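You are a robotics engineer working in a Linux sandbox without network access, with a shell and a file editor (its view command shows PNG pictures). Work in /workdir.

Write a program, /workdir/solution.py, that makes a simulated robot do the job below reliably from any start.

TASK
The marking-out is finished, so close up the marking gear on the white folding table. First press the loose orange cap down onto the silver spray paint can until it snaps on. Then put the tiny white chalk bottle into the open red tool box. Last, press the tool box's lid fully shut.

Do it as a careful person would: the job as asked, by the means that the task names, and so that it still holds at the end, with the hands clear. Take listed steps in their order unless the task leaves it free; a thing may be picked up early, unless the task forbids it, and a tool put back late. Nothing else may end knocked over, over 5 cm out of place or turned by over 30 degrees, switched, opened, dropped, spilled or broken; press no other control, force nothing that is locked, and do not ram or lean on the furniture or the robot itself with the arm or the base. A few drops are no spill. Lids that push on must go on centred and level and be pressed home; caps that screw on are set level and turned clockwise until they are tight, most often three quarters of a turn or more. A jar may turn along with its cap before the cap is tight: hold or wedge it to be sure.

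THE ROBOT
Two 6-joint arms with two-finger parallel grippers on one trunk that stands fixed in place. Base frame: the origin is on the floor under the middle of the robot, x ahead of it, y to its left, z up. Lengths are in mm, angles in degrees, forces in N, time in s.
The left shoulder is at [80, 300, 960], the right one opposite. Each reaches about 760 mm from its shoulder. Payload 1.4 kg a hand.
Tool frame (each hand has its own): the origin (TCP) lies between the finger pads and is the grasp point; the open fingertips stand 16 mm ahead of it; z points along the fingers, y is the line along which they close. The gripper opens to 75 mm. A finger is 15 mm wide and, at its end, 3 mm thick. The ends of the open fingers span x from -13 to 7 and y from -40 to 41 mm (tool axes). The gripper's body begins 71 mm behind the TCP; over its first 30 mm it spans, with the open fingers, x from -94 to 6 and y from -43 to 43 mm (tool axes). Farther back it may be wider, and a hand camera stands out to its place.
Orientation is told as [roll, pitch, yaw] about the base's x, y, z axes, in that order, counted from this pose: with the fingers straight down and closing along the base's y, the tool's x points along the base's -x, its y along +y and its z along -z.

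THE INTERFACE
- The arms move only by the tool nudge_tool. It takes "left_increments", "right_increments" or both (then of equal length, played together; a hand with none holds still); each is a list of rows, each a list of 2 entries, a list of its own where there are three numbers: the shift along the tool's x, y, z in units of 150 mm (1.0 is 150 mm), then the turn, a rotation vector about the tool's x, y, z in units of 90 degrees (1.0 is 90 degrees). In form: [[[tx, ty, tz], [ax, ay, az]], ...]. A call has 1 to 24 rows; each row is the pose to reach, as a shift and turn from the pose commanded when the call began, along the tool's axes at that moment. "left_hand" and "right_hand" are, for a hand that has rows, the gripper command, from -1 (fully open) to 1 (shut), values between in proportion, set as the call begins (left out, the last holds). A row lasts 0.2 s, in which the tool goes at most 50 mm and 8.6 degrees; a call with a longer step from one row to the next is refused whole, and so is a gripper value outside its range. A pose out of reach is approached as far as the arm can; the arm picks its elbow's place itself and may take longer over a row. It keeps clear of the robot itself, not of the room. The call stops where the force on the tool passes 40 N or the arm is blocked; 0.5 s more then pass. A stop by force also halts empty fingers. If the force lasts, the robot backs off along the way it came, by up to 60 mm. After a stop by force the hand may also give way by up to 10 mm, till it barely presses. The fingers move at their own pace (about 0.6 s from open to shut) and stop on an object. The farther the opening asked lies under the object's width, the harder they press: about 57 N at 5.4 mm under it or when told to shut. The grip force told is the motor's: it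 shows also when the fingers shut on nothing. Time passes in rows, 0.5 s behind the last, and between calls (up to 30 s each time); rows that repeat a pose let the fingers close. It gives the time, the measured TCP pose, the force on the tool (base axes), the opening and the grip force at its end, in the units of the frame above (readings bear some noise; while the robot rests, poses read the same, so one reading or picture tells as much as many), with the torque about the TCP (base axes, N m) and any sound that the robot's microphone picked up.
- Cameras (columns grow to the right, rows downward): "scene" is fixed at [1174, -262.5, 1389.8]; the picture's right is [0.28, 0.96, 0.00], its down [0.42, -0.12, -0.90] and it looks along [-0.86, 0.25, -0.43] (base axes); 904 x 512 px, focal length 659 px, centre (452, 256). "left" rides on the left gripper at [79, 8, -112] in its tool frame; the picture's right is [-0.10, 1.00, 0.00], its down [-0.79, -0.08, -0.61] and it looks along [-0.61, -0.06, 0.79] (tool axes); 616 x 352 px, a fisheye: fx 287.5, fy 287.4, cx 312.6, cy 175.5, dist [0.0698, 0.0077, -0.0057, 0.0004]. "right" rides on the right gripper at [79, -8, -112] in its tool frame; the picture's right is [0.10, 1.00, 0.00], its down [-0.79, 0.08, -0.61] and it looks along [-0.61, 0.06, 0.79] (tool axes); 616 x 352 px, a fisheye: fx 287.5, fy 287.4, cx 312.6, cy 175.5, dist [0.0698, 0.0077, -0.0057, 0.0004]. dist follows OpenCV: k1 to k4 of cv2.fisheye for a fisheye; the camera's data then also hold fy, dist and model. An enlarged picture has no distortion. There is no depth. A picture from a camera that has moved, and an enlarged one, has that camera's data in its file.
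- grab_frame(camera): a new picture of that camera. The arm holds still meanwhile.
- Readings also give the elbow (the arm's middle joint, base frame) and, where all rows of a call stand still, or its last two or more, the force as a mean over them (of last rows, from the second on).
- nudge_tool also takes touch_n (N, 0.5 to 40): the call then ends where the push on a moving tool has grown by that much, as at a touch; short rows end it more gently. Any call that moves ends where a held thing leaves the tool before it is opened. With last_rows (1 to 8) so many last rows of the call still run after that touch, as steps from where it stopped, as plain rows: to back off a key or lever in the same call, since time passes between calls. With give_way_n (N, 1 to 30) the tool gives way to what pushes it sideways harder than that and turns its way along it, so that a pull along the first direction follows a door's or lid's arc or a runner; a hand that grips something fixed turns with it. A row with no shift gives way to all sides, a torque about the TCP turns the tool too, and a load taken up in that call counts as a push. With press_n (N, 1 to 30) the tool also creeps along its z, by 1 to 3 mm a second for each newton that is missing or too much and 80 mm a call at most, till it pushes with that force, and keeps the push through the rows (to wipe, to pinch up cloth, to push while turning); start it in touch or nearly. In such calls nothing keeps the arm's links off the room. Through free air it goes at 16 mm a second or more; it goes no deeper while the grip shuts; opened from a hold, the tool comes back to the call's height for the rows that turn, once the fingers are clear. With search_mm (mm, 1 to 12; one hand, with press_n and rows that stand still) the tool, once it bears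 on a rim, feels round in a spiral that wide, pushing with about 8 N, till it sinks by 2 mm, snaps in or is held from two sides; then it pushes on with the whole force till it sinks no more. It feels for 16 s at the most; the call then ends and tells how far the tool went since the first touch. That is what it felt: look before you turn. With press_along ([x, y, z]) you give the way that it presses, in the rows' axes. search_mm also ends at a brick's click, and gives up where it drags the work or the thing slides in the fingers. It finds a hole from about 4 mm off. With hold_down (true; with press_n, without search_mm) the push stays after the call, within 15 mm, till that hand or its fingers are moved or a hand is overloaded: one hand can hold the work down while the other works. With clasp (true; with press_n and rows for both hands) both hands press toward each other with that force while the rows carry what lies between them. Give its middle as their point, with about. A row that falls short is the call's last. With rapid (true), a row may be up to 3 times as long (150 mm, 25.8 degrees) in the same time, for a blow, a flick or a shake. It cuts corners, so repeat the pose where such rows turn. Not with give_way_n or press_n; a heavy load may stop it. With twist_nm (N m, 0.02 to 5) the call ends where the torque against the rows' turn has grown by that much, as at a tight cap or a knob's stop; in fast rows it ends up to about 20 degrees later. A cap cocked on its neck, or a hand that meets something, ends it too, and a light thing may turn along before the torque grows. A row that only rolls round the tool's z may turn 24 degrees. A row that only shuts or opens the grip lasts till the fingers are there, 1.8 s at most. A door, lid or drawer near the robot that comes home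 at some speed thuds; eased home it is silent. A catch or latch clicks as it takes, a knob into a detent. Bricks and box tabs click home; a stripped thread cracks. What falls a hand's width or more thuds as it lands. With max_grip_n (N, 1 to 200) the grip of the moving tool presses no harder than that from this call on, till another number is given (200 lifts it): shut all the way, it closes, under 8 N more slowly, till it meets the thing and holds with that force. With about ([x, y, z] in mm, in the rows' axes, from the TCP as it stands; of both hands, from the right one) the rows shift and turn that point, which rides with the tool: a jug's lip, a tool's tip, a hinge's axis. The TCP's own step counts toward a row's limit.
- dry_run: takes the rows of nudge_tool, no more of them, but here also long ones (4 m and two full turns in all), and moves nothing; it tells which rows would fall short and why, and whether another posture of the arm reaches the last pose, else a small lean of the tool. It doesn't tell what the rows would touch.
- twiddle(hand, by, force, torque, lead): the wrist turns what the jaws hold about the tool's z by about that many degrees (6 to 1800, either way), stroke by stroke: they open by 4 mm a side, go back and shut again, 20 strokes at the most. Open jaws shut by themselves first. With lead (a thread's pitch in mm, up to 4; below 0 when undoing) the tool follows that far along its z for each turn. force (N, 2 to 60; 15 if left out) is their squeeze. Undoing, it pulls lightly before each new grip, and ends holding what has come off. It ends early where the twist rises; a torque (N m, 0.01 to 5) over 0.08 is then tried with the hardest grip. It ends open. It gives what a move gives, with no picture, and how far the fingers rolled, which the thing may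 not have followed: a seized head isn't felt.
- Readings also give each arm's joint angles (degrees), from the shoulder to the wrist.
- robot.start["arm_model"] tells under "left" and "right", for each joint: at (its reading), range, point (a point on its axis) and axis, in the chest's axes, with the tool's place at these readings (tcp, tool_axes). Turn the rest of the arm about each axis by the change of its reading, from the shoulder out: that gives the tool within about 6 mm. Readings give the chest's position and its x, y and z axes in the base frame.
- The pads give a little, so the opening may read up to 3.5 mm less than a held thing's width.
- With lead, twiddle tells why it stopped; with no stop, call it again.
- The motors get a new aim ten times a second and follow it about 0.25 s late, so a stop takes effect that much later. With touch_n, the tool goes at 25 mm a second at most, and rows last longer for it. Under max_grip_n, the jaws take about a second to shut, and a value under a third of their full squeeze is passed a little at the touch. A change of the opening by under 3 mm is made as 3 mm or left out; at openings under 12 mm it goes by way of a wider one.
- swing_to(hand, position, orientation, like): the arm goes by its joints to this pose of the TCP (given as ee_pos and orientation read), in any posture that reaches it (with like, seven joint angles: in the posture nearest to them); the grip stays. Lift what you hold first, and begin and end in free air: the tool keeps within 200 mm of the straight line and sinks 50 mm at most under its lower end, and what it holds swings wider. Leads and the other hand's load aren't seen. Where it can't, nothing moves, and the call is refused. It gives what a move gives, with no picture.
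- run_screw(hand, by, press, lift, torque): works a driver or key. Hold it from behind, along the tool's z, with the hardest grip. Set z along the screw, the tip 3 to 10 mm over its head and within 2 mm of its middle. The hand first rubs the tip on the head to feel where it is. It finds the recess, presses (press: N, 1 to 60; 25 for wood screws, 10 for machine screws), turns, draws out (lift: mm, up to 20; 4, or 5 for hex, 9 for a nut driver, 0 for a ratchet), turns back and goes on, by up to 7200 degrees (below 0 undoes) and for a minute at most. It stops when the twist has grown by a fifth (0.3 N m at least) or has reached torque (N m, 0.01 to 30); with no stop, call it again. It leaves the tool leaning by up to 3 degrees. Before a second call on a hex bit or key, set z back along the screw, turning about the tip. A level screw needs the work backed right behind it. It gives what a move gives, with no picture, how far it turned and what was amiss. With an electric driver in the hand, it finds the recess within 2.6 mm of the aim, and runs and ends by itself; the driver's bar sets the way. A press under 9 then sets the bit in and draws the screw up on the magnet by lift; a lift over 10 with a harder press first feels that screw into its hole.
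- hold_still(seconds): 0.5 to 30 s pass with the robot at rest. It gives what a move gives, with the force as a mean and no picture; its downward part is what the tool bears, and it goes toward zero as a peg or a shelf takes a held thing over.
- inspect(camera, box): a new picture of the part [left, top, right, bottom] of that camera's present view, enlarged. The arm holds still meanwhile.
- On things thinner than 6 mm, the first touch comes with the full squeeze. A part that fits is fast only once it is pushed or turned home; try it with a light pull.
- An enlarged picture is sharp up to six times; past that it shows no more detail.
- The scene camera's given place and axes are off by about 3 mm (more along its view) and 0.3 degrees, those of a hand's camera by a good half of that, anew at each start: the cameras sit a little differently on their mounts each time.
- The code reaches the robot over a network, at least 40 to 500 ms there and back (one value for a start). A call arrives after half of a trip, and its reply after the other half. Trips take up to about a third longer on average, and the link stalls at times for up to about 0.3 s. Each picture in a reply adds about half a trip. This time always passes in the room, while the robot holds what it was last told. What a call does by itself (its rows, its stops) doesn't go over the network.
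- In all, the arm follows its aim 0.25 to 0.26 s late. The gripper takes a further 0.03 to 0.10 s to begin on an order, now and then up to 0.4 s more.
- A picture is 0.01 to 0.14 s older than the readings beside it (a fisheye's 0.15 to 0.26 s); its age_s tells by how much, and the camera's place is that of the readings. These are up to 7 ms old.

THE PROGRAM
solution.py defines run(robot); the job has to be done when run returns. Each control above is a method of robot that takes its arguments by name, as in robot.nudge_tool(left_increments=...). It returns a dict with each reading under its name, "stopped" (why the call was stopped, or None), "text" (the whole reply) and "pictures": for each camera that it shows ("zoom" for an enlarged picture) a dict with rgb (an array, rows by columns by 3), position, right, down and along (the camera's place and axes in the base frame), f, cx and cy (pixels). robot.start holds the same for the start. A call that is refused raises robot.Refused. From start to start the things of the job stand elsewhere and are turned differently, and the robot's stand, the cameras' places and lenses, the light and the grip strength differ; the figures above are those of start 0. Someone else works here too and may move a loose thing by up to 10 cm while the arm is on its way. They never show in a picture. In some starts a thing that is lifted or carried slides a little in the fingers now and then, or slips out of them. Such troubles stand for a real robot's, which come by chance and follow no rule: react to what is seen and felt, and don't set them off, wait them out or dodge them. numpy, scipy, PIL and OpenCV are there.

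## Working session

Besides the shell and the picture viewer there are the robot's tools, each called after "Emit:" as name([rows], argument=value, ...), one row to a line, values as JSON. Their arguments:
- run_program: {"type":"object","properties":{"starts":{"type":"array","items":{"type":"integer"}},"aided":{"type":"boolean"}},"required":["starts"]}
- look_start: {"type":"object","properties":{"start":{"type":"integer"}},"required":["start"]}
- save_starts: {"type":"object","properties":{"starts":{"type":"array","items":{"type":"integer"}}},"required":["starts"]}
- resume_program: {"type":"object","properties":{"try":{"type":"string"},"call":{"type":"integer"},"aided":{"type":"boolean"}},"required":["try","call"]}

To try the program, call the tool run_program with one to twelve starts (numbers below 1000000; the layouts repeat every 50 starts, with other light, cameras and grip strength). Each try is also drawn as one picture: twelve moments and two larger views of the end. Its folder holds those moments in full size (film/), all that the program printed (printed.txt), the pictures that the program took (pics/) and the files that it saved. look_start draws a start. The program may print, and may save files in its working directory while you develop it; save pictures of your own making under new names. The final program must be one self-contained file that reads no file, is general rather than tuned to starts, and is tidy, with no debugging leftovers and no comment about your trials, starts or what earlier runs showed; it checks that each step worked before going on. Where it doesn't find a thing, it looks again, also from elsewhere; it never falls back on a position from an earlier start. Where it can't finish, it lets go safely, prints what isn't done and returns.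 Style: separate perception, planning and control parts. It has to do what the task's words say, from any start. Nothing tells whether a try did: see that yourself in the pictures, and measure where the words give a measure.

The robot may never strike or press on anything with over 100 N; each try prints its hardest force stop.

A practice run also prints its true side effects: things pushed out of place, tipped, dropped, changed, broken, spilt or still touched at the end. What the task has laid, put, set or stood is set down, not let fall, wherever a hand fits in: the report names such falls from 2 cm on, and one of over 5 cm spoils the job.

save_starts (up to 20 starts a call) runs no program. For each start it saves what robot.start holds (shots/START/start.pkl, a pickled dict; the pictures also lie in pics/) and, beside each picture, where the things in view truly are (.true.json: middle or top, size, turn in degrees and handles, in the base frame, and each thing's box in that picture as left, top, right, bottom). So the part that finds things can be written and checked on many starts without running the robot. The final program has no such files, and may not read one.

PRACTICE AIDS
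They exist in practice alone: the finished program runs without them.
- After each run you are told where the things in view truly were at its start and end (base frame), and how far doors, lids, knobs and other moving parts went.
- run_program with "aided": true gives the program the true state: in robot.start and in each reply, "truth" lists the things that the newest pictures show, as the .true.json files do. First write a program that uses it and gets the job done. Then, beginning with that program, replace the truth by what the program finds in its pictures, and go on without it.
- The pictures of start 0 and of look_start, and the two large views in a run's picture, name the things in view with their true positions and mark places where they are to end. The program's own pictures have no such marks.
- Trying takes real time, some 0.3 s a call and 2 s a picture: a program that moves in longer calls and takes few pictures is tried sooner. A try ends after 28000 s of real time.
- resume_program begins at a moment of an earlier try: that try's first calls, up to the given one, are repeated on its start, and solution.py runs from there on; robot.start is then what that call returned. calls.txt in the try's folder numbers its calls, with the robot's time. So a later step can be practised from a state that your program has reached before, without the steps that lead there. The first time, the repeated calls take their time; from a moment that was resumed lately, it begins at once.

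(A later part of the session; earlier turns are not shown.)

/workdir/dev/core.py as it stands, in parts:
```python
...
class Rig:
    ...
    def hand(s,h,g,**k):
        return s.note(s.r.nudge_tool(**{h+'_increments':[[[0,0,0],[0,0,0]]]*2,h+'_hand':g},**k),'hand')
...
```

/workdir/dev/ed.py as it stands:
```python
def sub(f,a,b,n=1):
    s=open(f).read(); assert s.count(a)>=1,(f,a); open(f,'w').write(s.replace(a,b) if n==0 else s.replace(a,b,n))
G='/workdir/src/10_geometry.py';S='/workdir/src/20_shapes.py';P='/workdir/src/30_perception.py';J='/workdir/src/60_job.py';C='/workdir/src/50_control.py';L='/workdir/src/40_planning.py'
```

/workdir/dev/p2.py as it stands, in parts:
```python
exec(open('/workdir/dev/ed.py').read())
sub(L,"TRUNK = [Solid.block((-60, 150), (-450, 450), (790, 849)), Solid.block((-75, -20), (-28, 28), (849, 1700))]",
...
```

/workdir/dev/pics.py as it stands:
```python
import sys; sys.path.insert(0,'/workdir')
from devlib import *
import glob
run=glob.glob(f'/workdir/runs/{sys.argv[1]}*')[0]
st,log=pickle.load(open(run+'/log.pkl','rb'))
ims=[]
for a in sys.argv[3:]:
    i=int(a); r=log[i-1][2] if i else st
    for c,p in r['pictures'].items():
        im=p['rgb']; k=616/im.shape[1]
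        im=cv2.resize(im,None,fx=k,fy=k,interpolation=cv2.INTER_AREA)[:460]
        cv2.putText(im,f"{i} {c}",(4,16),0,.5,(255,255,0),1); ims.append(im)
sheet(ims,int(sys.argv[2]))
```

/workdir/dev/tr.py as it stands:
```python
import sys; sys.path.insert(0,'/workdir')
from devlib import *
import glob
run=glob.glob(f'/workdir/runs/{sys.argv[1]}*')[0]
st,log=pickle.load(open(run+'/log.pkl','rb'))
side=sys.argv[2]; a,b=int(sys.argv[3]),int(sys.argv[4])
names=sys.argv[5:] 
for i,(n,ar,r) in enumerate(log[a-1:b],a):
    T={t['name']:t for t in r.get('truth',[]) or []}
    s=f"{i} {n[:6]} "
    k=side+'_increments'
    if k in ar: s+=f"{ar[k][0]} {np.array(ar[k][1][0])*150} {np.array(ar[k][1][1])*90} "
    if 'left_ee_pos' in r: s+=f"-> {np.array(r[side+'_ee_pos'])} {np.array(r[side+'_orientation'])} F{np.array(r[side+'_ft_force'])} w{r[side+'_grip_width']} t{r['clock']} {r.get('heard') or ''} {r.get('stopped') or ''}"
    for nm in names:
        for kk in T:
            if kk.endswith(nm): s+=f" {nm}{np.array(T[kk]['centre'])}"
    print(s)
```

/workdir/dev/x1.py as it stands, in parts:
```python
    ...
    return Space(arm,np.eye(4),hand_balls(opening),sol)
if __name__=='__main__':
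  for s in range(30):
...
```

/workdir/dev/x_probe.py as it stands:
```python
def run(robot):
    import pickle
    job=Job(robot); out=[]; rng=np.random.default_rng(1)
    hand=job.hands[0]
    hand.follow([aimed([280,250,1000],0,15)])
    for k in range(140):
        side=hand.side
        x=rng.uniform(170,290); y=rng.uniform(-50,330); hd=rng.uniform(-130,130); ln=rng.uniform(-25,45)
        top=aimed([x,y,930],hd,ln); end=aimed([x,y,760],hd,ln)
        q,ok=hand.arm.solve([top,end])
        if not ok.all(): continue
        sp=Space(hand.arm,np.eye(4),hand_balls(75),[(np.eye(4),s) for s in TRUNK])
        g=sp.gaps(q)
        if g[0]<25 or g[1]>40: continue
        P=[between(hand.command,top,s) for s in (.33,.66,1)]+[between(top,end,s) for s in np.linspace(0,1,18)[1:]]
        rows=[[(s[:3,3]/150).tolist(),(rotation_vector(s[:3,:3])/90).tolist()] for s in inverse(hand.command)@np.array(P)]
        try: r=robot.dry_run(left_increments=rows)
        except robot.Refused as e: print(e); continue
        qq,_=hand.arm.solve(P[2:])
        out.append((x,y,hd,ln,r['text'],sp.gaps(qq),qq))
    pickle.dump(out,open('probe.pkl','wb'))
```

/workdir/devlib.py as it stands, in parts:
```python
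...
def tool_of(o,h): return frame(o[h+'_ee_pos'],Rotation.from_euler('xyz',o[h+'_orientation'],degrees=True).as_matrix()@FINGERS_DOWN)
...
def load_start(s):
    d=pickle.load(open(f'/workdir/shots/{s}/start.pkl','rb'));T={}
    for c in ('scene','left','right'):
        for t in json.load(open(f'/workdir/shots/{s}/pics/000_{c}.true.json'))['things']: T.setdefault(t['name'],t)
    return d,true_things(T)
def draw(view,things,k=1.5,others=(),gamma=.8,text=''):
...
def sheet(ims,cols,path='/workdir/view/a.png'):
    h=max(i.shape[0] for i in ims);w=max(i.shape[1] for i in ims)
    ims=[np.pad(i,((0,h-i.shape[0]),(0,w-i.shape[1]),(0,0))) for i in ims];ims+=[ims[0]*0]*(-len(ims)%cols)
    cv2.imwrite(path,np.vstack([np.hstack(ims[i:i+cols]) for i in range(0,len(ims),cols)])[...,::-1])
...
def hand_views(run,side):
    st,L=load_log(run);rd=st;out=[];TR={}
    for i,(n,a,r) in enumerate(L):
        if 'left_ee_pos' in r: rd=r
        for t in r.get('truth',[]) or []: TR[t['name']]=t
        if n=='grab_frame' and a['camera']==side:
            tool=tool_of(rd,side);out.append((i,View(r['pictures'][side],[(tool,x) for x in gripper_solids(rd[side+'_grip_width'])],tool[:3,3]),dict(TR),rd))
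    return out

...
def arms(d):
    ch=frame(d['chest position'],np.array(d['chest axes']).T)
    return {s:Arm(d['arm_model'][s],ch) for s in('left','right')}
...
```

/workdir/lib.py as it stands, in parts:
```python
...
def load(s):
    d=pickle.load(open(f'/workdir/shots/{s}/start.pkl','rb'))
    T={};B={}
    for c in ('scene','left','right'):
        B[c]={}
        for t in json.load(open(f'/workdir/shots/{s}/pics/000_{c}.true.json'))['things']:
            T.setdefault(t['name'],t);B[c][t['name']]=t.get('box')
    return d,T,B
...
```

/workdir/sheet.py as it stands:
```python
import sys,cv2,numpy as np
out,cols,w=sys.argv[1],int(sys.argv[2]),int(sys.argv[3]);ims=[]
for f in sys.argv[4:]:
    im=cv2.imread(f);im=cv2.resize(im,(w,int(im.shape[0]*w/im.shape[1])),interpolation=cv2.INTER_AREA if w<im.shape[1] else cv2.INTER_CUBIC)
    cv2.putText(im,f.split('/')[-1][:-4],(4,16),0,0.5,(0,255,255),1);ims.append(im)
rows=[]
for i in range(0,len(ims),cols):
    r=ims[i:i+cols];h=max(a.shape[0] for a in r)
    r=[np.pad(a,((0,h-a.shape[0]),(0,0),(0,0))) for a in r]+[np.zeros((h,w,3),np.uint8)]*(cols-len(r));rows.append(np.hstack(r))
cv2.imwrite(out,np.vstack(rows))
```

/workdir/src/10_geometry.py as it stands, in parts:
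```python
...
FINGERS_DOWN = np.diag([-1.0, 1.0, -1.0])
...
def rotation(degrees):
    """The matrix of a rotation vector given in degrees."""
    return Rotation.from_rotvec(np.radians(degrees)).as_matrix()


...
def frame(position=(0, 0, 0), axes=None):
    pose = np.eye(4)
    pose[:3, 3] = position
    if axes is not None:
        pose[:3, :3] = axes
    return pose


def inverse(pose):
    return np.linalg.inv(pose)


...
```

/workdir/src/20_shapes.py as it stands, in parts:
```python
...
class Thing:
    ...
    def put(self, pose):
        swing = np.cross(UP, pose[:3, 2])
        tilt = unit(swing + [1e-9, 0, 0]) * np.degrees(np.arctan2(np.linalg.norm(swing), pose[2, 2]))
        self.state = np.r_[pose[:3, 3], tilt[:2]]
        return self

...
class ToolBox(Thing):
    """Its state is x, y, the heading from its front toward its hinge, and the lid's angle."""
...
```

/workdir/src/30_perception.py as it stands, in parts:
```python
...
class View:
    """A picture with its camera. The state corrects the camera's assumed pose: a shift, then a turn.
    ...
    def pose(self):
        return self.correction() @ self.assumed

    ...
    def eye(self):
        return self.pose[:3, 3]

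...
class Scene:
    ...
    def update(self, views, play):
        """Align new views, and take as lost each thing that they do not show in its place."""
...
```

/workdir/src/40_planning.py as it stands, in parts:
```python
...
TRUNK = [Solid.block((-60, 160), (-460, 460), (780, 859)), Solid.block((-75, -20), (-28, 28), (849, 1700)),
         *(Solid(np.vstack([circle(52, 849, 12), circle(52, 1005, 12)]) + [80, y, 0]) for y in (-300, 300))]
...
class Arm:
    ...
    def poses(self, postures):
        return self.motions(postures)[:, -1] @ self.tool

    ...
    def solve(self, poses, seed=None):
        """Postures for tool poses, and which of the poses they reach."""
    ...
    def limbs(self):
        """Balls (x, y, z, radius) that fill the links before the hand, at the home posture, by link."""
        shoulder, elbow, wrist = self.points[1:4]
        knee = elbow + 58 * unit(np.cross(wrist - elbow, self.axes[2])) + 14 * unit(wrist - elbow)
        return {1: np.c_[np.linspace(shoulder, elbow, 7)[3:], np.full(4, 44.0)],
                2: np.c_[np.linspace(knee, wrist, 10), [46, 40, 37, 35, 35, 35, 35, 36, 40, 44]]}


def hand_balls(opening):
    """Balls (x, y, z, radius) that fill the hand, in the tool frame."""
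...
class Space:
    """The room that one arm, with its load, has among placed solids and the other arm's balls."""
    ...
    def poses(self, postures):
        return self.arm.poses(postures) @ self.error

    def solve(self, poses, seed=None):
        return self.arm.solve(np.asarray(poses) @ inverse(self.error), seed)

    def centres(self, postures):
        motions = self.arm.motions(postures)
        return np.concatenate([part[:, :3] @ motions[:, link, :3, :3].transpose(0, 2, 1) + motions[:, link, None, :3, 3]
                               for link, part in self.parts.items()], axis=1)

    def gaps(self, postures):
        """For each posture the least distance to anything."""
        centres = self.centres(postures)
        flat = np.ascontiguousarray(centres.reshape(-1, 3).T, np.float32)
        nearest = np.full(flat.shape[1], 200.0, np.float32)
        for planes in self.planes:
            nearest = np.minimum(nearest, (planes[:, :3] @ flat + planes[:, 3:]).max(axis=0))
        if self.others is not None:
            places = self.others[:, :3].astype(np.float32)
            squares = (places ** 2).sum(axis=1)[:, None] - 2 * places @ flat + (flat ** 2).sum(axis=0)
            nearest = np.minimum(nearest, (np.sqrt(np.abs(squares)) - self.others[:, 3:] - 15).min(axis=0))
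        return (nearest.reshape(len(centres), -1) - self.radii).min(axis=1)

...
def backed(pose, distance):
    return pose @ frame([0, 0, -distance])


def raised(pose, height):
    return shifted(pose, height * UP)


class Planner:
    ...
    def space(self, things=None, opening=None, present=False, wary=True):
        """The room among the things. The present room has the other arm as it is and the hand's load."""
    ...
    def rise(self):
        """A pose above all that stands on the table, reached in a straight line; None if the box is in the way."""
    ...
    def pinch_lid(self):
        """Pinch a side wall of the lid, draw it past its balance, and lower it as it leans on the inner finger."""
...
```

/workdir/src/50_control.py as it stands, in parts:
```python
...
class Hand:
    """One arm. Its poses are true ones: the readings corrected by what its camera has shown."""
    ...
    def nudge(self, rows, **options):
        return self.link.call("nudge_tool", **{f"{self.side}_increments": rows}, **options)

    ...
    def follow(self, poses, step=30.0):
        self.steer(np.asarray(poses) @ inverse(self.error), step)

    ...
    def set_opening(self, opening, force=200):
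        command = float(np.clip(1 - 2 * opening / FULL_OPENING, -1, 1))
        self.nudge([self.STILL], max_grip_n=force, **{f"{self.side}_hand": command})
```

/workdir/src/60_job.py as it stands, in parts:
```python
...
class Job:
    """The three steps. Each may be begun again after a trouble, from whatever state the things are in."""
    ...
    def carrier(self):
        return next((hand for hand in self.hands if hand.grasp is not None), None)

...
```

View /workdir/runs/021_start1/film.png

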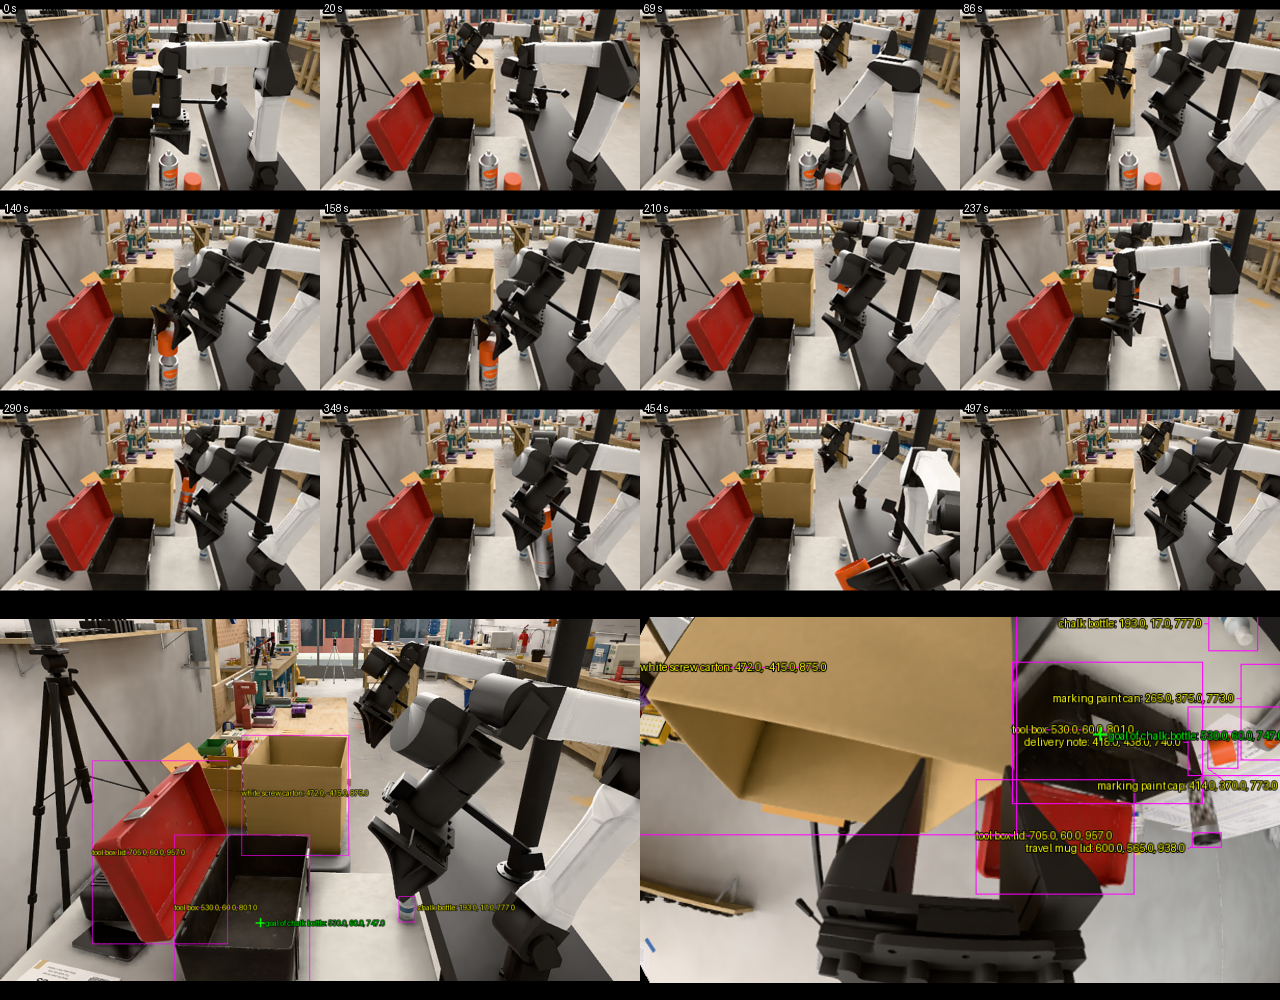

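```bash
cd /workdir; sed -i "s#glob.glob(f'/workdir/runs/{sys.argv\[1\]}\*')\[0\]#sorted(glob.glob(f'/workdir/runs/{sys.argv[1]}*'))[0]#" dev/tr.py dev/pics.py; python dev/tr.py 021_start1 right 66 71 cap can | cut -c1-200; cat > dev/oor.py <<'E'
import pickle,sys,glob
for run in sorted(glob.glob(f'/workdir/runs/{sys.argv[1]}*')):
    st,log=pickle.load(open(run+'/log.pkl','rb'))
    for i,(n,a,r) in enumerate(log,1):
        for l in r['text'].split('\n'):
            if 'out of reach' in l:
                s=l.split()[0]; print(run[-8:],i,s,l[l.index('(row'):][:110],r[s+'_joint angles'],r[s+'_ee_pos'],r[s+'_orientation'])
E
python dev/oor.py 021; python dev/tr.py 021_start12 left 9 26 cap can | cut -c1-200;  grep -E "check (can|cap)" runs/021_start12/debug.txt | head -8 | cut -c1-140
```

```text
66 nudge_ 3 [29.  -2.6 15. ] [ 0.5  3.9 -0.8] -> [358.8 232.1 945.2] [ -2.4 -50.8  47.4] F[3.5 9.  4.9] w66.4 t157.5   cap[351. 232. 935.] can[352. 232. 842.]
67 nudge_ 3 [27.  -1.3  7. ] [ 0.5  4.5 -1.2] -> [357.2 232.3 944.2] [ -2.6 -50.5  47.6] F[-0.2 -1.8  4.1] w66.4 t158.7   cap[351. 232. 935.] can[352. 232. 842.]
68 nudge_ 3 [25.4 -1.5  8.1] [ 0.4  4.5 -1.1] -> [357.7 231.9 942.8] [ -2.5 -50.2  47.5] F[ 1.1  4.2 10. ] w66.4 t159.9   cap[351. 232. 934.] can[352. 232. 842.]
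69 nudge_ 3 [24.9 -1.6  8.2] [ 0.5  4.5 -1.1] -> [357.1 231.8 941.5] [ -2.8 -50.   47.8] F[ 2.   3.1 11.9] w66.4 t161.1   cap[351. 232. 934.] can[352. 232. 842.]
70 nudge_ 3 [23.6 -1.1  8.7] [ 0.4  4.5 -1.1] -> [359.4 233.7 944.2] [ -2.2 -50.2  46.9] F[ 0.  -0.7  1.1] w66.4 t162.7 snap stopped in row 3 (right hand): the arm was blocked; the commanded pose is n
71 nudge_ 4 [-50.4  -1.6 -41.9] [-0. -0.  0.] -> [352.  220.3 972.1] [ -4.5 -43.2  48.9] F[ -4.8 -10.9  -9.4] w66.4 t164.2   cap[344. 219. 961.] can[340. 211. 870.]
1_start1 20 left (row 4: the arm would meet the robot's body; short by 7.0 mm and 0.0 degrees) [29.0, 5.8, 0.0, 145.4, 27.6, 77.4, -90.1] [258.2, 197.7, 791.0] [1.3, -12.6, -119.3]
1_start1 180 left (row 10: joint 5 at its end (1 is at the shoulder); short by 3.0 mm and 3.0 degrees) [-106.3, 1.7, 0.0, 161.5, 29.5, 3.0, 76.7] [183.1, 478.8, 969.8] [-11.0, 87.0, -175.5]
_start11 89 right (row 15: the arm would meet the other arm; short by 7.0 mm and 1.0 degrees) [90.7, 44.3, 0.0, 24.6, 82.5, 138.2, 74.0] [149.7, 205.3, 1097.2] [25.5, -49.6, -8.3]
_start11 90 left (row 2: the arm would meet the other arm; short by 20.0 mm and 7.0 degrees) [-6.4, -32.3, 0.0, 108.6, 69.1, 78.9, -22.7] [266.3, 307.8, 1078.3] [5.1, -35.8, -21.4]
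_start11 91 left (row 1: the arm would meet the other arm; short by 18.0 mm and 7.0 degrees) [-6.4, -32.3, 0.0, 108.6, 69.1, 78.9, -22.7] [266.3, 307.8, 1078.4] [5.1, -35.8, -21.4]
_start11 92 left (row 1: the arm would meet the other arm; short by 16.0 mm and 7.0 degrees) [-6.4, -32.3, 0.0, 108.6, 69.1, 78.9, -22.7] [266.4, 307.8, 1078.5] [5.1, -35.8, -21.4]
9 nudge_ -> [ 199.5  139.6 1009.6] [ 0.1 -4.7  0.1] F[ 1.5 -0.8  1.3] w75.0 t53.7   cap[260. 100. 768.] can[367. 106. 842.]
10 nudge_ 1 [0 0 0] [0 0 0] -> [ 199.6  139.6 1009.6] [ 0.1 -4.7  0.1] F[ 2. -2.  1.] w75.0 t54.6   cap[260. 100. 768.] can[367. 106. 842.]
11 nudge_ 13 [-38.7 -10.9 171.1] [24.6 -6.6 83.2] -> [256.  129.2 852.7] [ -7.1 -21.1 -84.7] F[-3.3 -0.6  6.8] w74.8 t57.9   cap[260. 100. 768.] can[369. 100. 843.]
12 nudge_ 1 [ 6.5 -1.5  6.1] [ 0.3  1.2 -0.7] -> [248.6 135.1 840.3] [ -8.4 -19.2 -84. ] F[-1.8  0.5  3.5] w75.0 t58.8   cap[260. 100. 768.] can[369. 100. 843.]
13 inspec  cap[260. 100. 768.] can[369. 100. 843.]
14 grab_f  cap[260. 100. 768.] can[369. 100. 843.]
15 grab_f  cap[260. 100. 768.] can[369. 100. 843.]
16 nudge_ 4 [-9.1  9.8 27.8] [-1.6 -3.2  4.7] -> [255.3 122.4 815. ] [ -6.  -21.8 -87.6] F[-1.5  1.2  2.7] w75.0 t63.1   cap[260. 100. 768.] can[370.  97. 843.]
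17 nudge_ 1 [0.  2.3 3.5] [-0.5 -0.1  0.3] -> [257.4 119.5 811. ] [ -5.2 -22.3 -88.1] F[-1.   0.6  3. ] w74.8 t64.0   cap[260. 100. 768.] can[371.  96. 843.]
18 nudge_ 1 [ 1.   0.3 -0.2] [-0.1  0.2 -0.1] -> [257.6 119.9 810.9] [ -5.2 -22.3 -88.1] F[-1.3  0.9  2.1] w74.8 t64.9   cap[260. 100. 768.] can[371.  96. 843.]
19 inspec  cap[260. 100. 768.] can[371.  96. 843.]
20 grab_f  cap[260. 100. 768.] can[371.  96. 843.]
21 grab_f  cap[260. 100. 768.] can[371.  96. 843.]
22 nudge_ 4 [-11.5   3.6  23.8] [ 0.2 -2.7  1.2] -> [268.2  96.6 798.6] [ -2.5 -26.1 -89.8] F[-4.   4.3  5. ] w74.8 t69.0   cap[269.  95. 768.] can[380.  87. 843.]
23 nudge_ 1 [ 6.5 -4.3  5.5] [ 1.2  1.1 -0.4] -> [268.5  95.1 797.7] [ -2.6 -26.3 -89.9] F[-6.8  4.3 10.1] w74.5 t69.9   cap[270.  95. 768.] can[380.  86. 843.]
24 nudge_ 1 [ 7.2 -4.6  4.3] [ 1.1  1.3 -0.4] -> [271.1  91.8 796.4] [ -2.3 -26.7 -90.2] F[-5.5  3.4 11.2] w74.2 t70.8   cap[274.  94. 768.] can[383.  84. 843.]
25 nudge_ 3 [-24.8  16.4 -14.7] [-3.9 -4.4  1.6] -> [272.1  91.1 798.7] [ -2.2 -26.9 -90.1] F[-1.6  2.   1.2] w75.0 t72.1   cap[274.  94. 768.] can[383.  84. 843.]
26 nudge_ 12 [-100.5  -10.7 -205.4] [-12.9 -13.9   6.9] -> [ 268.8   95.5 1019.9] [ 15.8 -39.1 -99.9] F[ 0.2 -1.6 -1.9] w75.0 t75.2   cap[274.  94. 768.] can[383.  84. 842.]
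[15 44s] check cap [252.8 111.3 740.    0.    0. ] err [-7.2 11.3  0. ] 1.09(0.4) 0.18(1.0) 1.08(1.0)
[15 44s] check can [365.2 109.4 740.    0.    0. ] err [-3.8  9.4 -0.5] 0.60(0.6) 0.01(0.8) 0.35(1.0)
[21 45s] check cap [253.4 110.2 740.    0.    0. ] err [-6.6 10.2  0. ] 1.09(0.4) 0.50(0.9) 1.07(1.0)
[21 46s] check can [367.3 104.9 740.    0.    0. ] err [-3.7  8.9 -0.5] 0.61(0.6) 0.04(0.5) 0.35(0.9)
[31 48s] check cap [262.7 103.5 740.    0.    0. ] err [-11.3   9.5   0. ] 1.10(0.3) 0.16(1.0) 1.07(1.0)
[31 48s] check can [376.3  91.7 740.    0.    0. ] err [-6.7  7.7  0.5] 0.61(0.6) -0.05(0.9) 0.51(0.6)
[39 52s] check cap [265.5  98.3 740.    0.    0. ] err [-8.5  4.3  0. ] 0.81(0.3) -0.00(0.4) 1.03(1.0)
[39 52s] check can [375.4  89.2 740.    0.    0. ] err [-7.6  5.2  0.5] 0.62(0.6) 0.11(1.0) 0.55(0.6)
```

```bash
cd /workdir; head -12 runs/021_start12/debug.txt | cut -c1-260; cat > dev/ov.py <<'E'
# overlay: run, cols, calls (snapshots at that call)
import sys; sys.path.insert(0,'/workdir')
from devlib import *
import glob
run=sorted(glob.glob(f'/workdir/runs/{sys.argv[1]}*'))[0]
st,log=pickle.load(open(run+'/log.pkl','rb')); SN=pickle.load(open(run+'/snaps.pkl','rb'))
CL={'cap':Cap,'can':Can,'bottle':Bottle}
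ims=[]
for a in sys.argv[3:]:
    a,_,which=a.partition(':'); n=int(a); things={}; vs=None
    for i,tag,name,state,views in SN:
        if i<=n and tag!='held':
            t=ToolBox(*state) if name=='tool box' else CL[name](0,0); t.state=state; things[name]=t
            if i==n: vs=views
    if n: pics=[list(log[j][2]['pictures'].values())[0] for j in range(n) if log[j][0] in('inspect','grab_frame')][-3:]
    else: pics=[st['pictures'][c] for c in('scene','left','right')]
    for k,(p,(assumed,corr)) in enumerate(zip(pics,vs)):
        if which and str(k) not in which: continue
        v=View(p,(1,1)); v.assumed=corr@assumed
        ims.append(draw(v,list(things.values()),k=616/v.size[0],text=f'{n}/{k}')[:420])
sheet(ims,int(sys.argv[2]))
E
python dev/ov.py 021_start12 2 8 15:1
```

```text
[0 12s] box tool box [529.6 -38.2   0.2 105. ] err [-0.4  1.8  0. ] 0.87(0.6) 0.51(0.3) 0.71(0.4) [ 2.  -2.5  3.   0.1  0.2  0. ] [-6.2  4.4 -3.2 -1.1  4.1  1.2] [ 0.8  2.6  1.2 -0.2 -1.6 -2.6]
[8 13s] check tool box [528.8 -33.8   0.2 105. ] err [-1.2  6.2  0. ] 0.83(0.6) 0.26(0.2) 0.73(0.3) [ 0.6  0.5  3.3  0.2  0.2 -0. ] [-1.  -0.1  0.6  4.3  0.9 -4.1] [-0.7 -1.7  5.4  0.4 -1.6 -2.8]
[8 19s] found cap [252.9 109.9 740.    0.    0. ] err [-7.1  9.9  0. ] 0.94(0.7) 0.20(1.0) 1.07(1.0)
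[8 29s] found can [363.  114.2 740.    0.    0. ] err [-4.   8.2  0.5] 0.62(0.6) -0.03(1.0) 0.53(1.0)
[8 40s] found bottle [325.3  29.7 740.    0.    0. ] err [-5.7  7.7  0.5] 0.74(0.2) -0.04(0.6) 0.47(1.0)
[8 42s] plan left [20.2, 19.9] 20 [251.9 109.6 778. ] z[-0.0, -0.34, -0.94]
[10 42s] grip left_hand -1.0 75.0 0.1 [199.6, 139.6, 1009.6]
[15 44s] check tool box [527.7 -33.8   0.1 105. ] err [-2.3  6.2  0. ] 0.83(0.6) 0.47(0.1) 0.90(0.6) [-0.  -0.3  3.5  0.2  0.2 -0.1] [-4.2  2.5 -0.3  2.4  2.6  3.1] [ 0.1 -1.5  4.3 -0.6 -0.1  0.7]
[15 44s] check cap [252.8 111.3 740.    0.    0. ] err [-7.2 11.3  0. ] 1.09(0.4) 0.18(1.0) 1.08(1.0)
[15 44s] check can [365.2 109.4 740.    0.    0. ] err [-3.8  9.4 -0.5] 0.60(0.6) 0.01(0.8) 0.35(1.0)
[15 44s] check bottle [325.4  31.5 740.    0.    0. ] err [-5.6  9.5  0.5] 0.80(0.2) -0.07(0.1) 0.55(1.0)
[21 45s] check tool box [528.1 -34.3   0.2 105. ] err [-1.9  5.7  0. ] 0.83(0.6) 0.30(0.0) 0.91(0.6) [ 0.7 -0.3  3.4  0.2  0.2 -0. ] [ -4.5   7.1 -10.7   2.6   0.9   1. ] [ 0.4 -0.4  0.8 -0.1  0.  -0. ]
```

View /workdir/view/a.png

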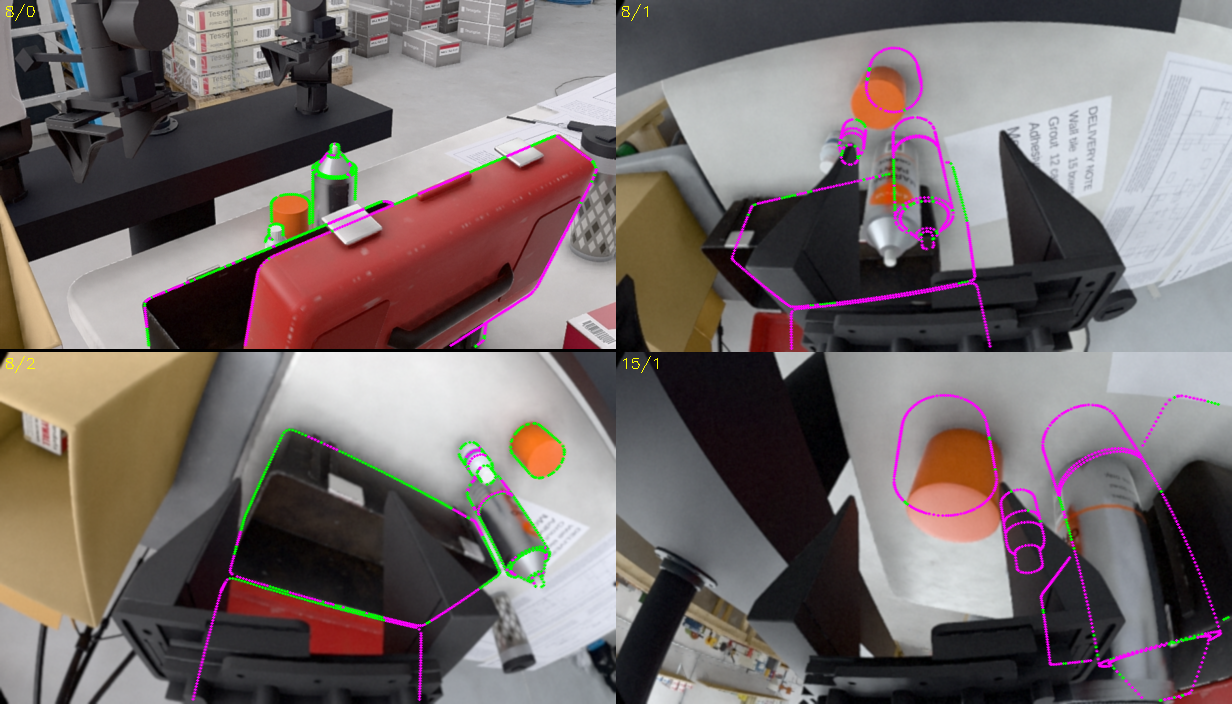

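```bash
cd /workdir; cat >> devlib.py <<'E'
import time
def load_run(run):
    d=sorted(glob.glob(f'/workdir/runs/{run}*'))[0]
    st,log=pickle.load(open(d+'/log.pkl','rb')); return st,log,pickle.load(open(d+'/snaps.pkl','rb'))
def fake_job(st):
    class R:
        start=st
        class Refused(Exception): pass
    return Job(R())
def job_at(run,n):
    st,log,SN=load_run(run); job=fake_job(st); sc=job.scene
    rd=lambda k:([st]+[r for _,_,r in log[:k] if 'left_ee_pos' in r])[-1]
    job.link.readings=rd(n); last=None
    for i,tag,name,state,views in SN:
        if i<=n and tag!='held':
            t=[t for t in sc.things if t.name==name][0]; t.state=state.copy(); sc.lost.discard(t); last=(i,views)
    i,views=last
    if i:
        pics=[list(log[j][2]['pictures'].values())[0] for j in range(i) if log[j][0] in('inspect','grab_frame')][-3:]
        for h,p,(a,c) in zip(job.hands,pics[1:],views[1:]):
            tool=tool_of(rd(i),h.side); h.error=inverse(tool)@c@a@inverse(View(p,(1,1)).assumed)@tool
    return job
E
cat > dev/t4.py <<'E'
import sys; sys.path.insert(0,'/workdir')
from devlib import *
for run,n in (('021_start7',110),('021_start12',122)):
    job=job_at(run,n); h=job.hands[1]; p=job.planners[h]; sc=job.scene
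    print(h.pose[:3,3],h.pose[:3,2].round(2).tolist(),h.posture,h.opening,sc.bottle.state,sc.box.state,sc.can.state)
    sp=p.space(present=True); print('gap',sp.gaps(h.posture),'rise',p.rise())
    for nm,th in (('box',[sc.box]),('can',[sc.can,sc.cap]),('bottle',[sc.bottle]),('none',[])): print(nm,p.space(th,present=True).gaps(h.posture),end=' ')
    P=[raised(h.pose,z) for z in range(0,240,20)]; q,ok=sp.solve(P,h.posture); print('\nup',ok*1,sp.gaps(q), q[-1])
    P=[backed(h.pose,z) for z in range(0,240,20)]; q,ok=sp.solve(P,h.posture); print('back',ok*1,sp.gaps(q))
E
python dev/t4.py;  python dev/tr.py 021_start7 right 104 119 | cut -c1-150
```

```text
[573.6  -8.2 825.8] [0.18, 0.69, -0.7] [ 22.3  64.6  48.1  36.4  56.5 -42.2] 39.8 [583.1  23.9 745.    0.    0. ] [586.4 -35.8   0.6 105. ] [345.9  83.2 740.    0.    0. ]
gap [15.] rise None
box [23.5] can [24.4] bottle [15.] none [24.4] 
up [1 1 1 1 1 0 0 0 0 0 0 0] [15.1 20.  23.  23.2 24.7 27.5 17.4 -5.1  0.6  0.9  0.8 -0.5] [ 22.3  72.9  24.   81.   56.7 -41.4]
back [1 1 1 1 1 1 1 1 1 1 1 1] [15.1 19.9 16.1 12.4 10.5  7.1  3.8  3.2  5.9  8.   9.7  6.7]
[522.4  56.  818.2] [0.02, 0.7, -0.71] [ 28.7  64.1  49.7  40.6  51.6 -57.1] 40.0 [528.8  93.4 745.    0.    0. ] [526.1 -38.2   0.3 105. ] [375.1  90.  740.    0.    0. ]
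gap [13.4] rise None
box [24.7] can [24.7] bottle [13.4] none [24.7] 
up [1 1 1 1 1 0 0 0 0 0 0 0] [13.  17.9 23.  23.  23.9 26.8 28.6  6.8  3.6  3.7  4.6  4.2] [ 28.8  72.1  24.   81.   51.8 -56.1]
back [1 1 1 1 1 1 1 1 1 1 1 1] [13.  20.8 16.9 14.  11.7  9.6  7.7  6.   4.8  4.   3.8  4.3]
104 nudge_ 3 [5.6 0.6 4.2] [-0. -0. -0.] -> [600.7  30.4 785.8] [ -0.5 -45.2  74.7] F[-6.  -2.9  1.6] w32.6 t240.8  
105 nudge_ 1 [0 0 0] [0 0 0] -> [601.4  30.1 788.6] [ -0.4 -45.1  74.6] F[-2.2 -2.1  1.1] w54.7 t242.5  
106 nudge_ 7 [ -3.1  -0.9 -65.1] [0.2 0.2 0.1] -> [589.  -10.4 821. ] [  0.  -44.6  74.2] F[12.3  4.8 -2. ] w54.7 t244.9  
107 inspec 
108 grab_f 
109 grab_f 
110 nudge_ 1 [0 0 0] [0 0 0] -> [587.2 -11.4 820.4] [  0.5 -44.3  73.8] F[ 1.   0.5 -1.6] w39.8 t250.6  
111 nudge_ -> [587.9 -11.6 822.6] [  0.3 -44.5  73.9] F[ 4.3  0.9 -0.6] w39.8 t282.5  
112 nudge_ -> [588.1 -11.8 824.1] [  0.2 -44.5  73.9] F[ 3.6  1.5 -1.3] w39.8 t313.6  
113 nudge_ -> [588.4 -11.9 825.2] [  0.1 -44.6  74. ] F[ 2.4  1.2 -0.1] w39.8 t344.8  
114 nudge_ -> [588.4 -12.1 826. ] [  0.  -44.6  74.1] F[ 1.   0.8 -0.8] w39.8 t376.0  
115 nudge_ -> [588.6 -12.1 827. ] [ -0.1 -44.7  74.1] F[0.2 0.2 0. ] w39.8 t407.1  
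116 nudge_ -> [588.6 -11.9 827.5] [ -0.1 -44.7  74.2] F[ 1.3  0.4 -0.7] w39.8 t439.1  
117 nudge_ -> [588.7 -12.1 827.6] [ -0.1 -44.7  74.1] F[ 2.3  0.8 -0.6] w39.8 t440.3  
118 nudge_ 24 [-268.2  403.  -234.9] [42.1 -5.9  9.1] -> [ 205.6  122.2 1179. ] [-35.6 -53.   64.6] F[-1.6  8.1  5.7] w39.8 t476.1  
119 nudge_ 19 [ 331.7 -340.8  -52.3] [ 0.8 30.5 29.3] -> [ 263.9 -339.  1061.5] [  0.  -30.9  13.8] F[1.5 2.6 1.2] w39.8 t480.9  
```

```bash
cd /workdir; cat > dev/t4.py <<'E'
import sys; sys.path.insert(0,'/workdir')
from devlib import *
job=job_at('021_start7',110); h=job.hands[1]; p=job.planners[h]; sc=job.scene
sp=p.space(present=True)
q=np.array([[10,j,100,60,90,0] for j in range(-40,100,10)],float)
print(Space(h.arm,h.error,hand_balls(40),[(np.eye(4),s) for s in TRUNK[2:]]).gaps(q))
m,plan=p.pinch_lid(); goal=backed(plan.gripped[0],50); qg,ok=sp.solve(goal); print(qg,ok,sp.gaps(qg))
t=time.time(); sp.gaps(np.tile(qg,(100,1))); print('100 gaps',time.time()-t, len(sp.radii), sum(len(x) for x in sp.planes))
t=time.time(); sp.gaps(np.tile(qg,(1000,1))); print('1000 gaps',time.time()-t)
t=time.time(); sp.centres(np.tile(qg,(1000,1))); print('1000 centres',time.time()-t)
t=time.time(); sp.solve(goal); print('ik',time.time()-t)
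E
python dev/t4.py
```

```text
[12.1 25.3 35.  41.  43.  41.  35.  25.3 12.1  6.9 20.1 29.8 35.7 37.7]
[[ 6.1 39.4 60.8 15.9 95.4  3.4]] [ True] [13.]
100 gaps 0.004447221755981445 107 220
1000 gaps 0.14997529983520508
1000 centres 0.0031430721282958984
ik 0.0017044544219970703
```

```bash
cd /workdir; cat > dev/p3.py <<'E'
exec(open('/workdir/dev/ed.py').read())
sub(L,"np.c_[np.linspace(shoulder, elbow, 7)[3:], np.full(4, 44.0)]","np.c_[np.linspace(shoulder, elbow, 7)[4:], np.full(3, 44.0)]")
sub(L,'''        """For each posture the least distance to anything."""
        centres = self.centres(postures)
''','''        """For each posture the least distance to anything."""
        centres = self.centres(postures)
        return np.concatenate([self.least_gaps(centres[first:first + 40]) for first in range(0, len(centres), 40)])

    def least_gaps(self, centres):
''')
E
python dev/p3.py; cat > dev/kin.py <<'E'
"""Kinematic dry run of the whole job with true things (no pictures)."""
import sys; sys.path.insert(0,'/workdir')
import devlib
from devlib import *
class Fake:
    class Refused(Exception): pass
    def __init__(s,st):
        s.start=st; s.r={k:v for k,v in st.items() if k!='pictures'}; s.A=arms(st); s.job=None; s.rows=0
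        for h in s.A:
            q=np.array(st[h+'_joint angles'])[s.A[h].moving]; s.set(h,q)
        s.start=dict(st,**s.r)
    def set(s,h,q):
        P=s.A[h].poses(q)[0]; j=np.zeros(7); j[s.A[h].moving]=q
        s.r.update({h+'_joint angles':j,h+'_ee_pos':P[:3,3],h+'_orientation':Rotation.from_matrix(P[:3,:3]@FINGERS_DOWN).as_euler('xyz',degrees=True)})
    def nudge_tool(s,**a):
        h='left' if 'left_increments' in a else 'right'; hand=s.job.hands[h=='right']; text=''
        A=copy.copy(s.A[h]); A.limits=A.limits+[-3,3]
        q=np.array(s.r[h+'_joint angles'])[A.moving]
        for t,r in a[h+'_increments']:
            q,ok=A.solve(hand.command@frame(np.array(t)*150,rotation(np.array(r)*90)),q); q=q[0]; s.rows+=1
            if not ok[0]: text='out of reach'; break
        s.set(h,q)
        if h+'_hand' in a:
            w=(1-a[h+'_hand'])*37.5
            if w==0: w={40:66,15:33,2.5:5,8.0:17}.get(a['max_grip_n'],0)
            s.r[h+'_grip_width']=w
        return dict(s.r,stopped=None,text=text)
class KJob(Job):
    def look(s,*a): 
        if s.carrier: s.scene.held.put(s.carrier.pose@s.carrier.grasp)
        if s.carrier and s.jitter and s.scene.held not in s.jit:
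            s.jit.add(s.scene.held); s.carrier.grasp=s.carrier.grasp@frame(s.rng.normal(0,1.5,3),rotation(s.rng.normal(0,2,3)))
    def observe(s,play):
        for t in s.scene.things:
            if t in s.scene.lost: t.state=s.T[t.name].state.copy()
        s.scene.lost=set(); return []
    def learn(s,v): pass
    def find_box(s): s.scene.box.state=s.T['tool box'].state.copy(); s.scene.lost.discard(s.scene.box)
    def travel(s,hand,goal):
        t=time.process_time(); r=s.link.robot.rows
        try: Job.travel(s,hand,goal)
        finally: s.times.append((round(time.process_time()-t,1),s.link.robot.rows-r,hand.side[0],goal[:3,3].round().astype(int).tolist()))
def press(self,pose,place,sound,least,most):
    self.follow([pose]); self.link.sounds+=sound; return True
Hand.press=press
def one(n,jitter=True,change=None,verbose=False):
    st,T=load_start(n%50); rb=Fake(st); job=KJob(rb); rb.job=job; job.T=T; job.times=[]; job.jitter=jitter; job.jit=set(); job.rng=np.random.default_rng(n)
    if change: change(T,job.rng)
    plans=[]
    devlib.DBG=lambda tag,*a: plans.append(f"{a[0][0]}{max(a[1]):.0f}"+(f"/{a[2][0]}" if isinstance(a[2][0],int) else '')) if tag=='plan' else None
    t=time.process_time(); out=[]
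    devlib.print=lambda *a: out.append(' '.join(a))
    devlib.Job=lambda r: job
    try: devlib.run(rb)
    finally: devlib.Job=Job
    print(n,f"{time.process_time()-t:.0f}s rows {rb.rows}",' '.join(plans),[x for x in job.times if x[0]>3 or verbose],*out,flush=True)
    return job
if __name__=='__main__':
    for n in map(int,sys.argv[1:]): one(n)
E
export OMP_NUM_THREADS=1 OPENBLAS_NUM_THREADS=1; (timeout 550 python dev/kin.py $(seq 0 14) > /tmp/k1.txt 2>&1 &) ; timeout 550 python dev/kin.py $(seq 15 29) > /tmp/k2.txt 2>&1; sleep 5; cat /tmp/k1.txt /tmp/k2.txt | cut -c1-330
```

```text
0 5s rows 319 l10/10 r27/50 r35 r33 []
1 6s rows 325 l10/10 l18/0 r31 r33 [] cap_can: the left hand was stopped: out of reach cap_can: the right hand was stopped: out of reach
15 5s rows 299 r15/50 r16/50 r31 r33 []
16 5s rows 307 l24/30 r27/50 r35 r33 []
17 5s rows 301 r24/30 r21/10 r34 r33 []
18 5s rows 335 l24/30 r19/10 l37 r33 []
19 5s rows 326 l23/30 l27/50 r34 r33 []
20 4s rows 284 r12/20 r28/40 r33 r33 []
21 5s rows 348 l24/30 r20/10 l37 r33 []
22 4s rows 316 l4/-40 r13/50 r32 r33 []
23 4s rows 332 r11/30 l16/50 r32 r33 []
24 4s rows 338 r18/30 l18/50 r32 r33 []
25 4s rows 310 l24/40 r8/60 r36 r33 []
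26 5s rows 338 l24/30 r28/40 l37 r33 []
27 4s rows 281 r19/40 r15/50 r32 r33 []
28 5s rows 285 r14/50 r27/50 r35 r33 []
29 4s rows 283 r8/60 r27/50 r35 r33 []
```

```bash
cd /workdir; export OMP_NUM_THREADS=1 OPENBLAS_NUM_THREADS=1; timeout 250 python dev/kin.py 3 4 5 6 7 8 10 11 12 13 14 9 2>&1 | cut -c1-400; cat /tmp/k1.txt | cut -c1-600
```

```text
3 4s rows 311 l24/30 r30/30 r32 r33 []
4 4s rows 281 r23/50 r14/50 r35 r33 []
5 5s rows 330 r14/30 l29/40 r33 r33 []
6 4s rows 285 r20/30 r19/50 r32 r33 []
7 5s rows 292 r10/20 r24/50 r35 r33 []
8 5s rows 338 r24/30 l27/50 l36 r33 []
10 4s rows 293 l22/30 r30/30 r31 r33 []
11 6s rows 327 r24/30 r26/50 l36 r33 []
12 4s rows 283 r18/30 r29/40 r32 r33 []
13 5s rows 307 l24/30 l27/40 l33 r33 []
14 4s rows 284 r12/50 r20/50 r35 r33 []
9 11s rows 214 l14/70 l22/50 l-inf l-inf l-inf l-inf l-inf l-inf [] cap_can: the can had to be set down elsewhere first stow_bottle: there is no way to bring the bottle into the box stow_bottle: there is no way to bring the bottle into the box stow_bottle: there is no way to bring the bottle into the box stow_bottle: there is no way to bring the bottle into the box stow_bottle: there is no way to 
0 5s rows 319 l10/10 r27/50 r35 r33 []
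1 6s rows 325 l10/10 l18/0 r31 r33 [] cap_can: the left hand was stopped: out of reach cap_can: the right hand was stopped: out of reach
```

```bash
cd /workdir; pkill -f kin.py; python - <<'E'
from devlib import *
for s in range(30):
    st,T=load_start(s); print(s,*[f"{k[:3]}{v.state[:3 if k=='tool box' else 2].round().astype(int).tolist()}" for k,v in T.items()],np.array(st['right_ee_pos']).round(),np.array(st['left_ee_pos']).round())
E
python sheet.py view/a.png 3 600 shots/2/pics/000_scene.png shots/2/pics/000_left.png shots/2/pics/000_right.png shots/9/pics/000_scene.png shots/9/pics/000_left.png shots/9/pics/000_right.png
```

```text
0 cap[310, 100] can[409, 99] bot[271, -15] too[580, -40, 0] [ 390. -223.  885.] [398. 296. 886.]
1 cap[260, 200] can[352, 231] bot[193, 17] too[530, 60, 0] [ 236. -462. 1034.] [ 306.  302. 1033.]
2 cap[260, 50] can[345, 56] bot[392, -140] too[568, -98, 181] [ 483. -195.  876.] [398. 299. 885.]
3 cap[260, 100] can[379, 79] bot[295, -49] too[530, -40, 0] [ 388. -224.  885.] [397. 302. 886.]
4 cap[310, 100] can[421, 90] bot[439, -145] too[580, -40, 0] [ 389. -223.  886.] [397. 299. 886.]
5 cap[260, 150] can[360, 130] bot[270, -44] too[530, 10, 0] [ 391. -218.  888.] [398. 302. 890.]
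6 cap[260, 100] can[367, 79] bot[358, -44] too[530, -40, 0] [ 387. -222.  885.] [397. 298. 886.]
7 cap[260, 100] can[357, 84] bot[274, -35] too[596, -33, 1] [ 388. -224.  885.] [397. 303. 886.]
8 cap[310, 150] can[399, 24] bot[376, -139] too[580, 10, 0] [ 387. -222.  885.] [397. 300. 886.]
9 cap[360, 100] can[443, 15] bot[397, -60] too[666, -36, 173] [ 303. -300.  885.] [397. 300. 885.]
10 cap[260, 50] can[366, 85] bot[331, -155] too[530, -90, 0] [ 398. -301.  885.] [399. 300. 886.]
11 cap[310, 150] can[405, 75] bot[370, -79] too[580, 10, 0] [ 392. -221.  887.] [398. 302. 889.]
12 cap[260, 100] can[367, 106] bot[331, 22] too[530, -40, 0] [ 387. -221.  884.] [398. 298. 884.]
13 cap[260, 150] can[373, 91] bot[271, -53] too[530, 10, 0] [ 387. -219.  886.] [398. 298. 887.]
14 cap[310, 50] can[406, 48] bot[433, -54] too[580, -90, 0] [ 398. -303.  884.] [397. 299. 885.]
15 cap[260, 50] can[360, 70] bot[369, -26] too[530, -90, 0] [ 397. -300.  884.] [397. 300. 885.]
16 cap[310, 50] can[448, -30] bot[275, -149] too[618, -107, -1] [ 398. -300.  886.] [394. 300. 890.]
17 cap[310, 50] can[295, 149] bot[422, -202] too[597, -96, 5] [ 397. -302.  884.] [398. 302. 885.]
18 cap[310, 50] can[434, -40] bot[378, -168] too[605, -105, 5] [ 398. -301.  884.] [398. 303. 886.]
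19 cap[310, 150] can[417, 187] bot[251, -51] too[580, 10, 0] [ 385. -223.  886.] [400. 297. 886.]
20 cap[260, 50] can[362, 48] bot[350, -48] too[552, -85, -1] [ 398. -298.  884.] [397. 300. 885.]
21 cap[310, 50] can[385, -60] bot[290, -139] too[596, -87, 7] [ 398. -300.  886.] [397. 299. 886.]
22 cap[260, 100] can[352, 74] bot[391, -23] too[530, -40, 0] [ 390. -221.  886.] [397. 298. 886.]
23 cap[260, 100] can[360, 104] bot[362, -107] too[530, -40, 0] [ 388. -222.  884.] [398. 301. 885.]
24 cap[260, 100] can[360, 64] bot[365, -73] too[530, -40, 0] [ 388. -219.  885.] [398. 300. 886.]
25 cap[360, 0] can[378, -86] bot[455, -121] too[630, -140, 0] [ 398. -302.  884.] [400. 300. 886.]
26 cap[310, 50] can[413, -10] bot[246, -54] too[580, -90, 0] [ 399. -300.  886.] [398. 303. 886.]
27 cap[260, 150] can[369, 148] bot[372, 63] too[534, -9, 0] [ 386. -220.  884.] [397. 299. 884.]
28 cap[310, 100] can[408, 98] bot[381, -108] too[580, -40, 0] [ 390. -221.  885.] [397. 299. 884.]
29 cap[310, 50] can[399, 44] bot[358, -39] too[598, -76, -2] [ 399. -300.  886.] [398. 298. 887.]
```

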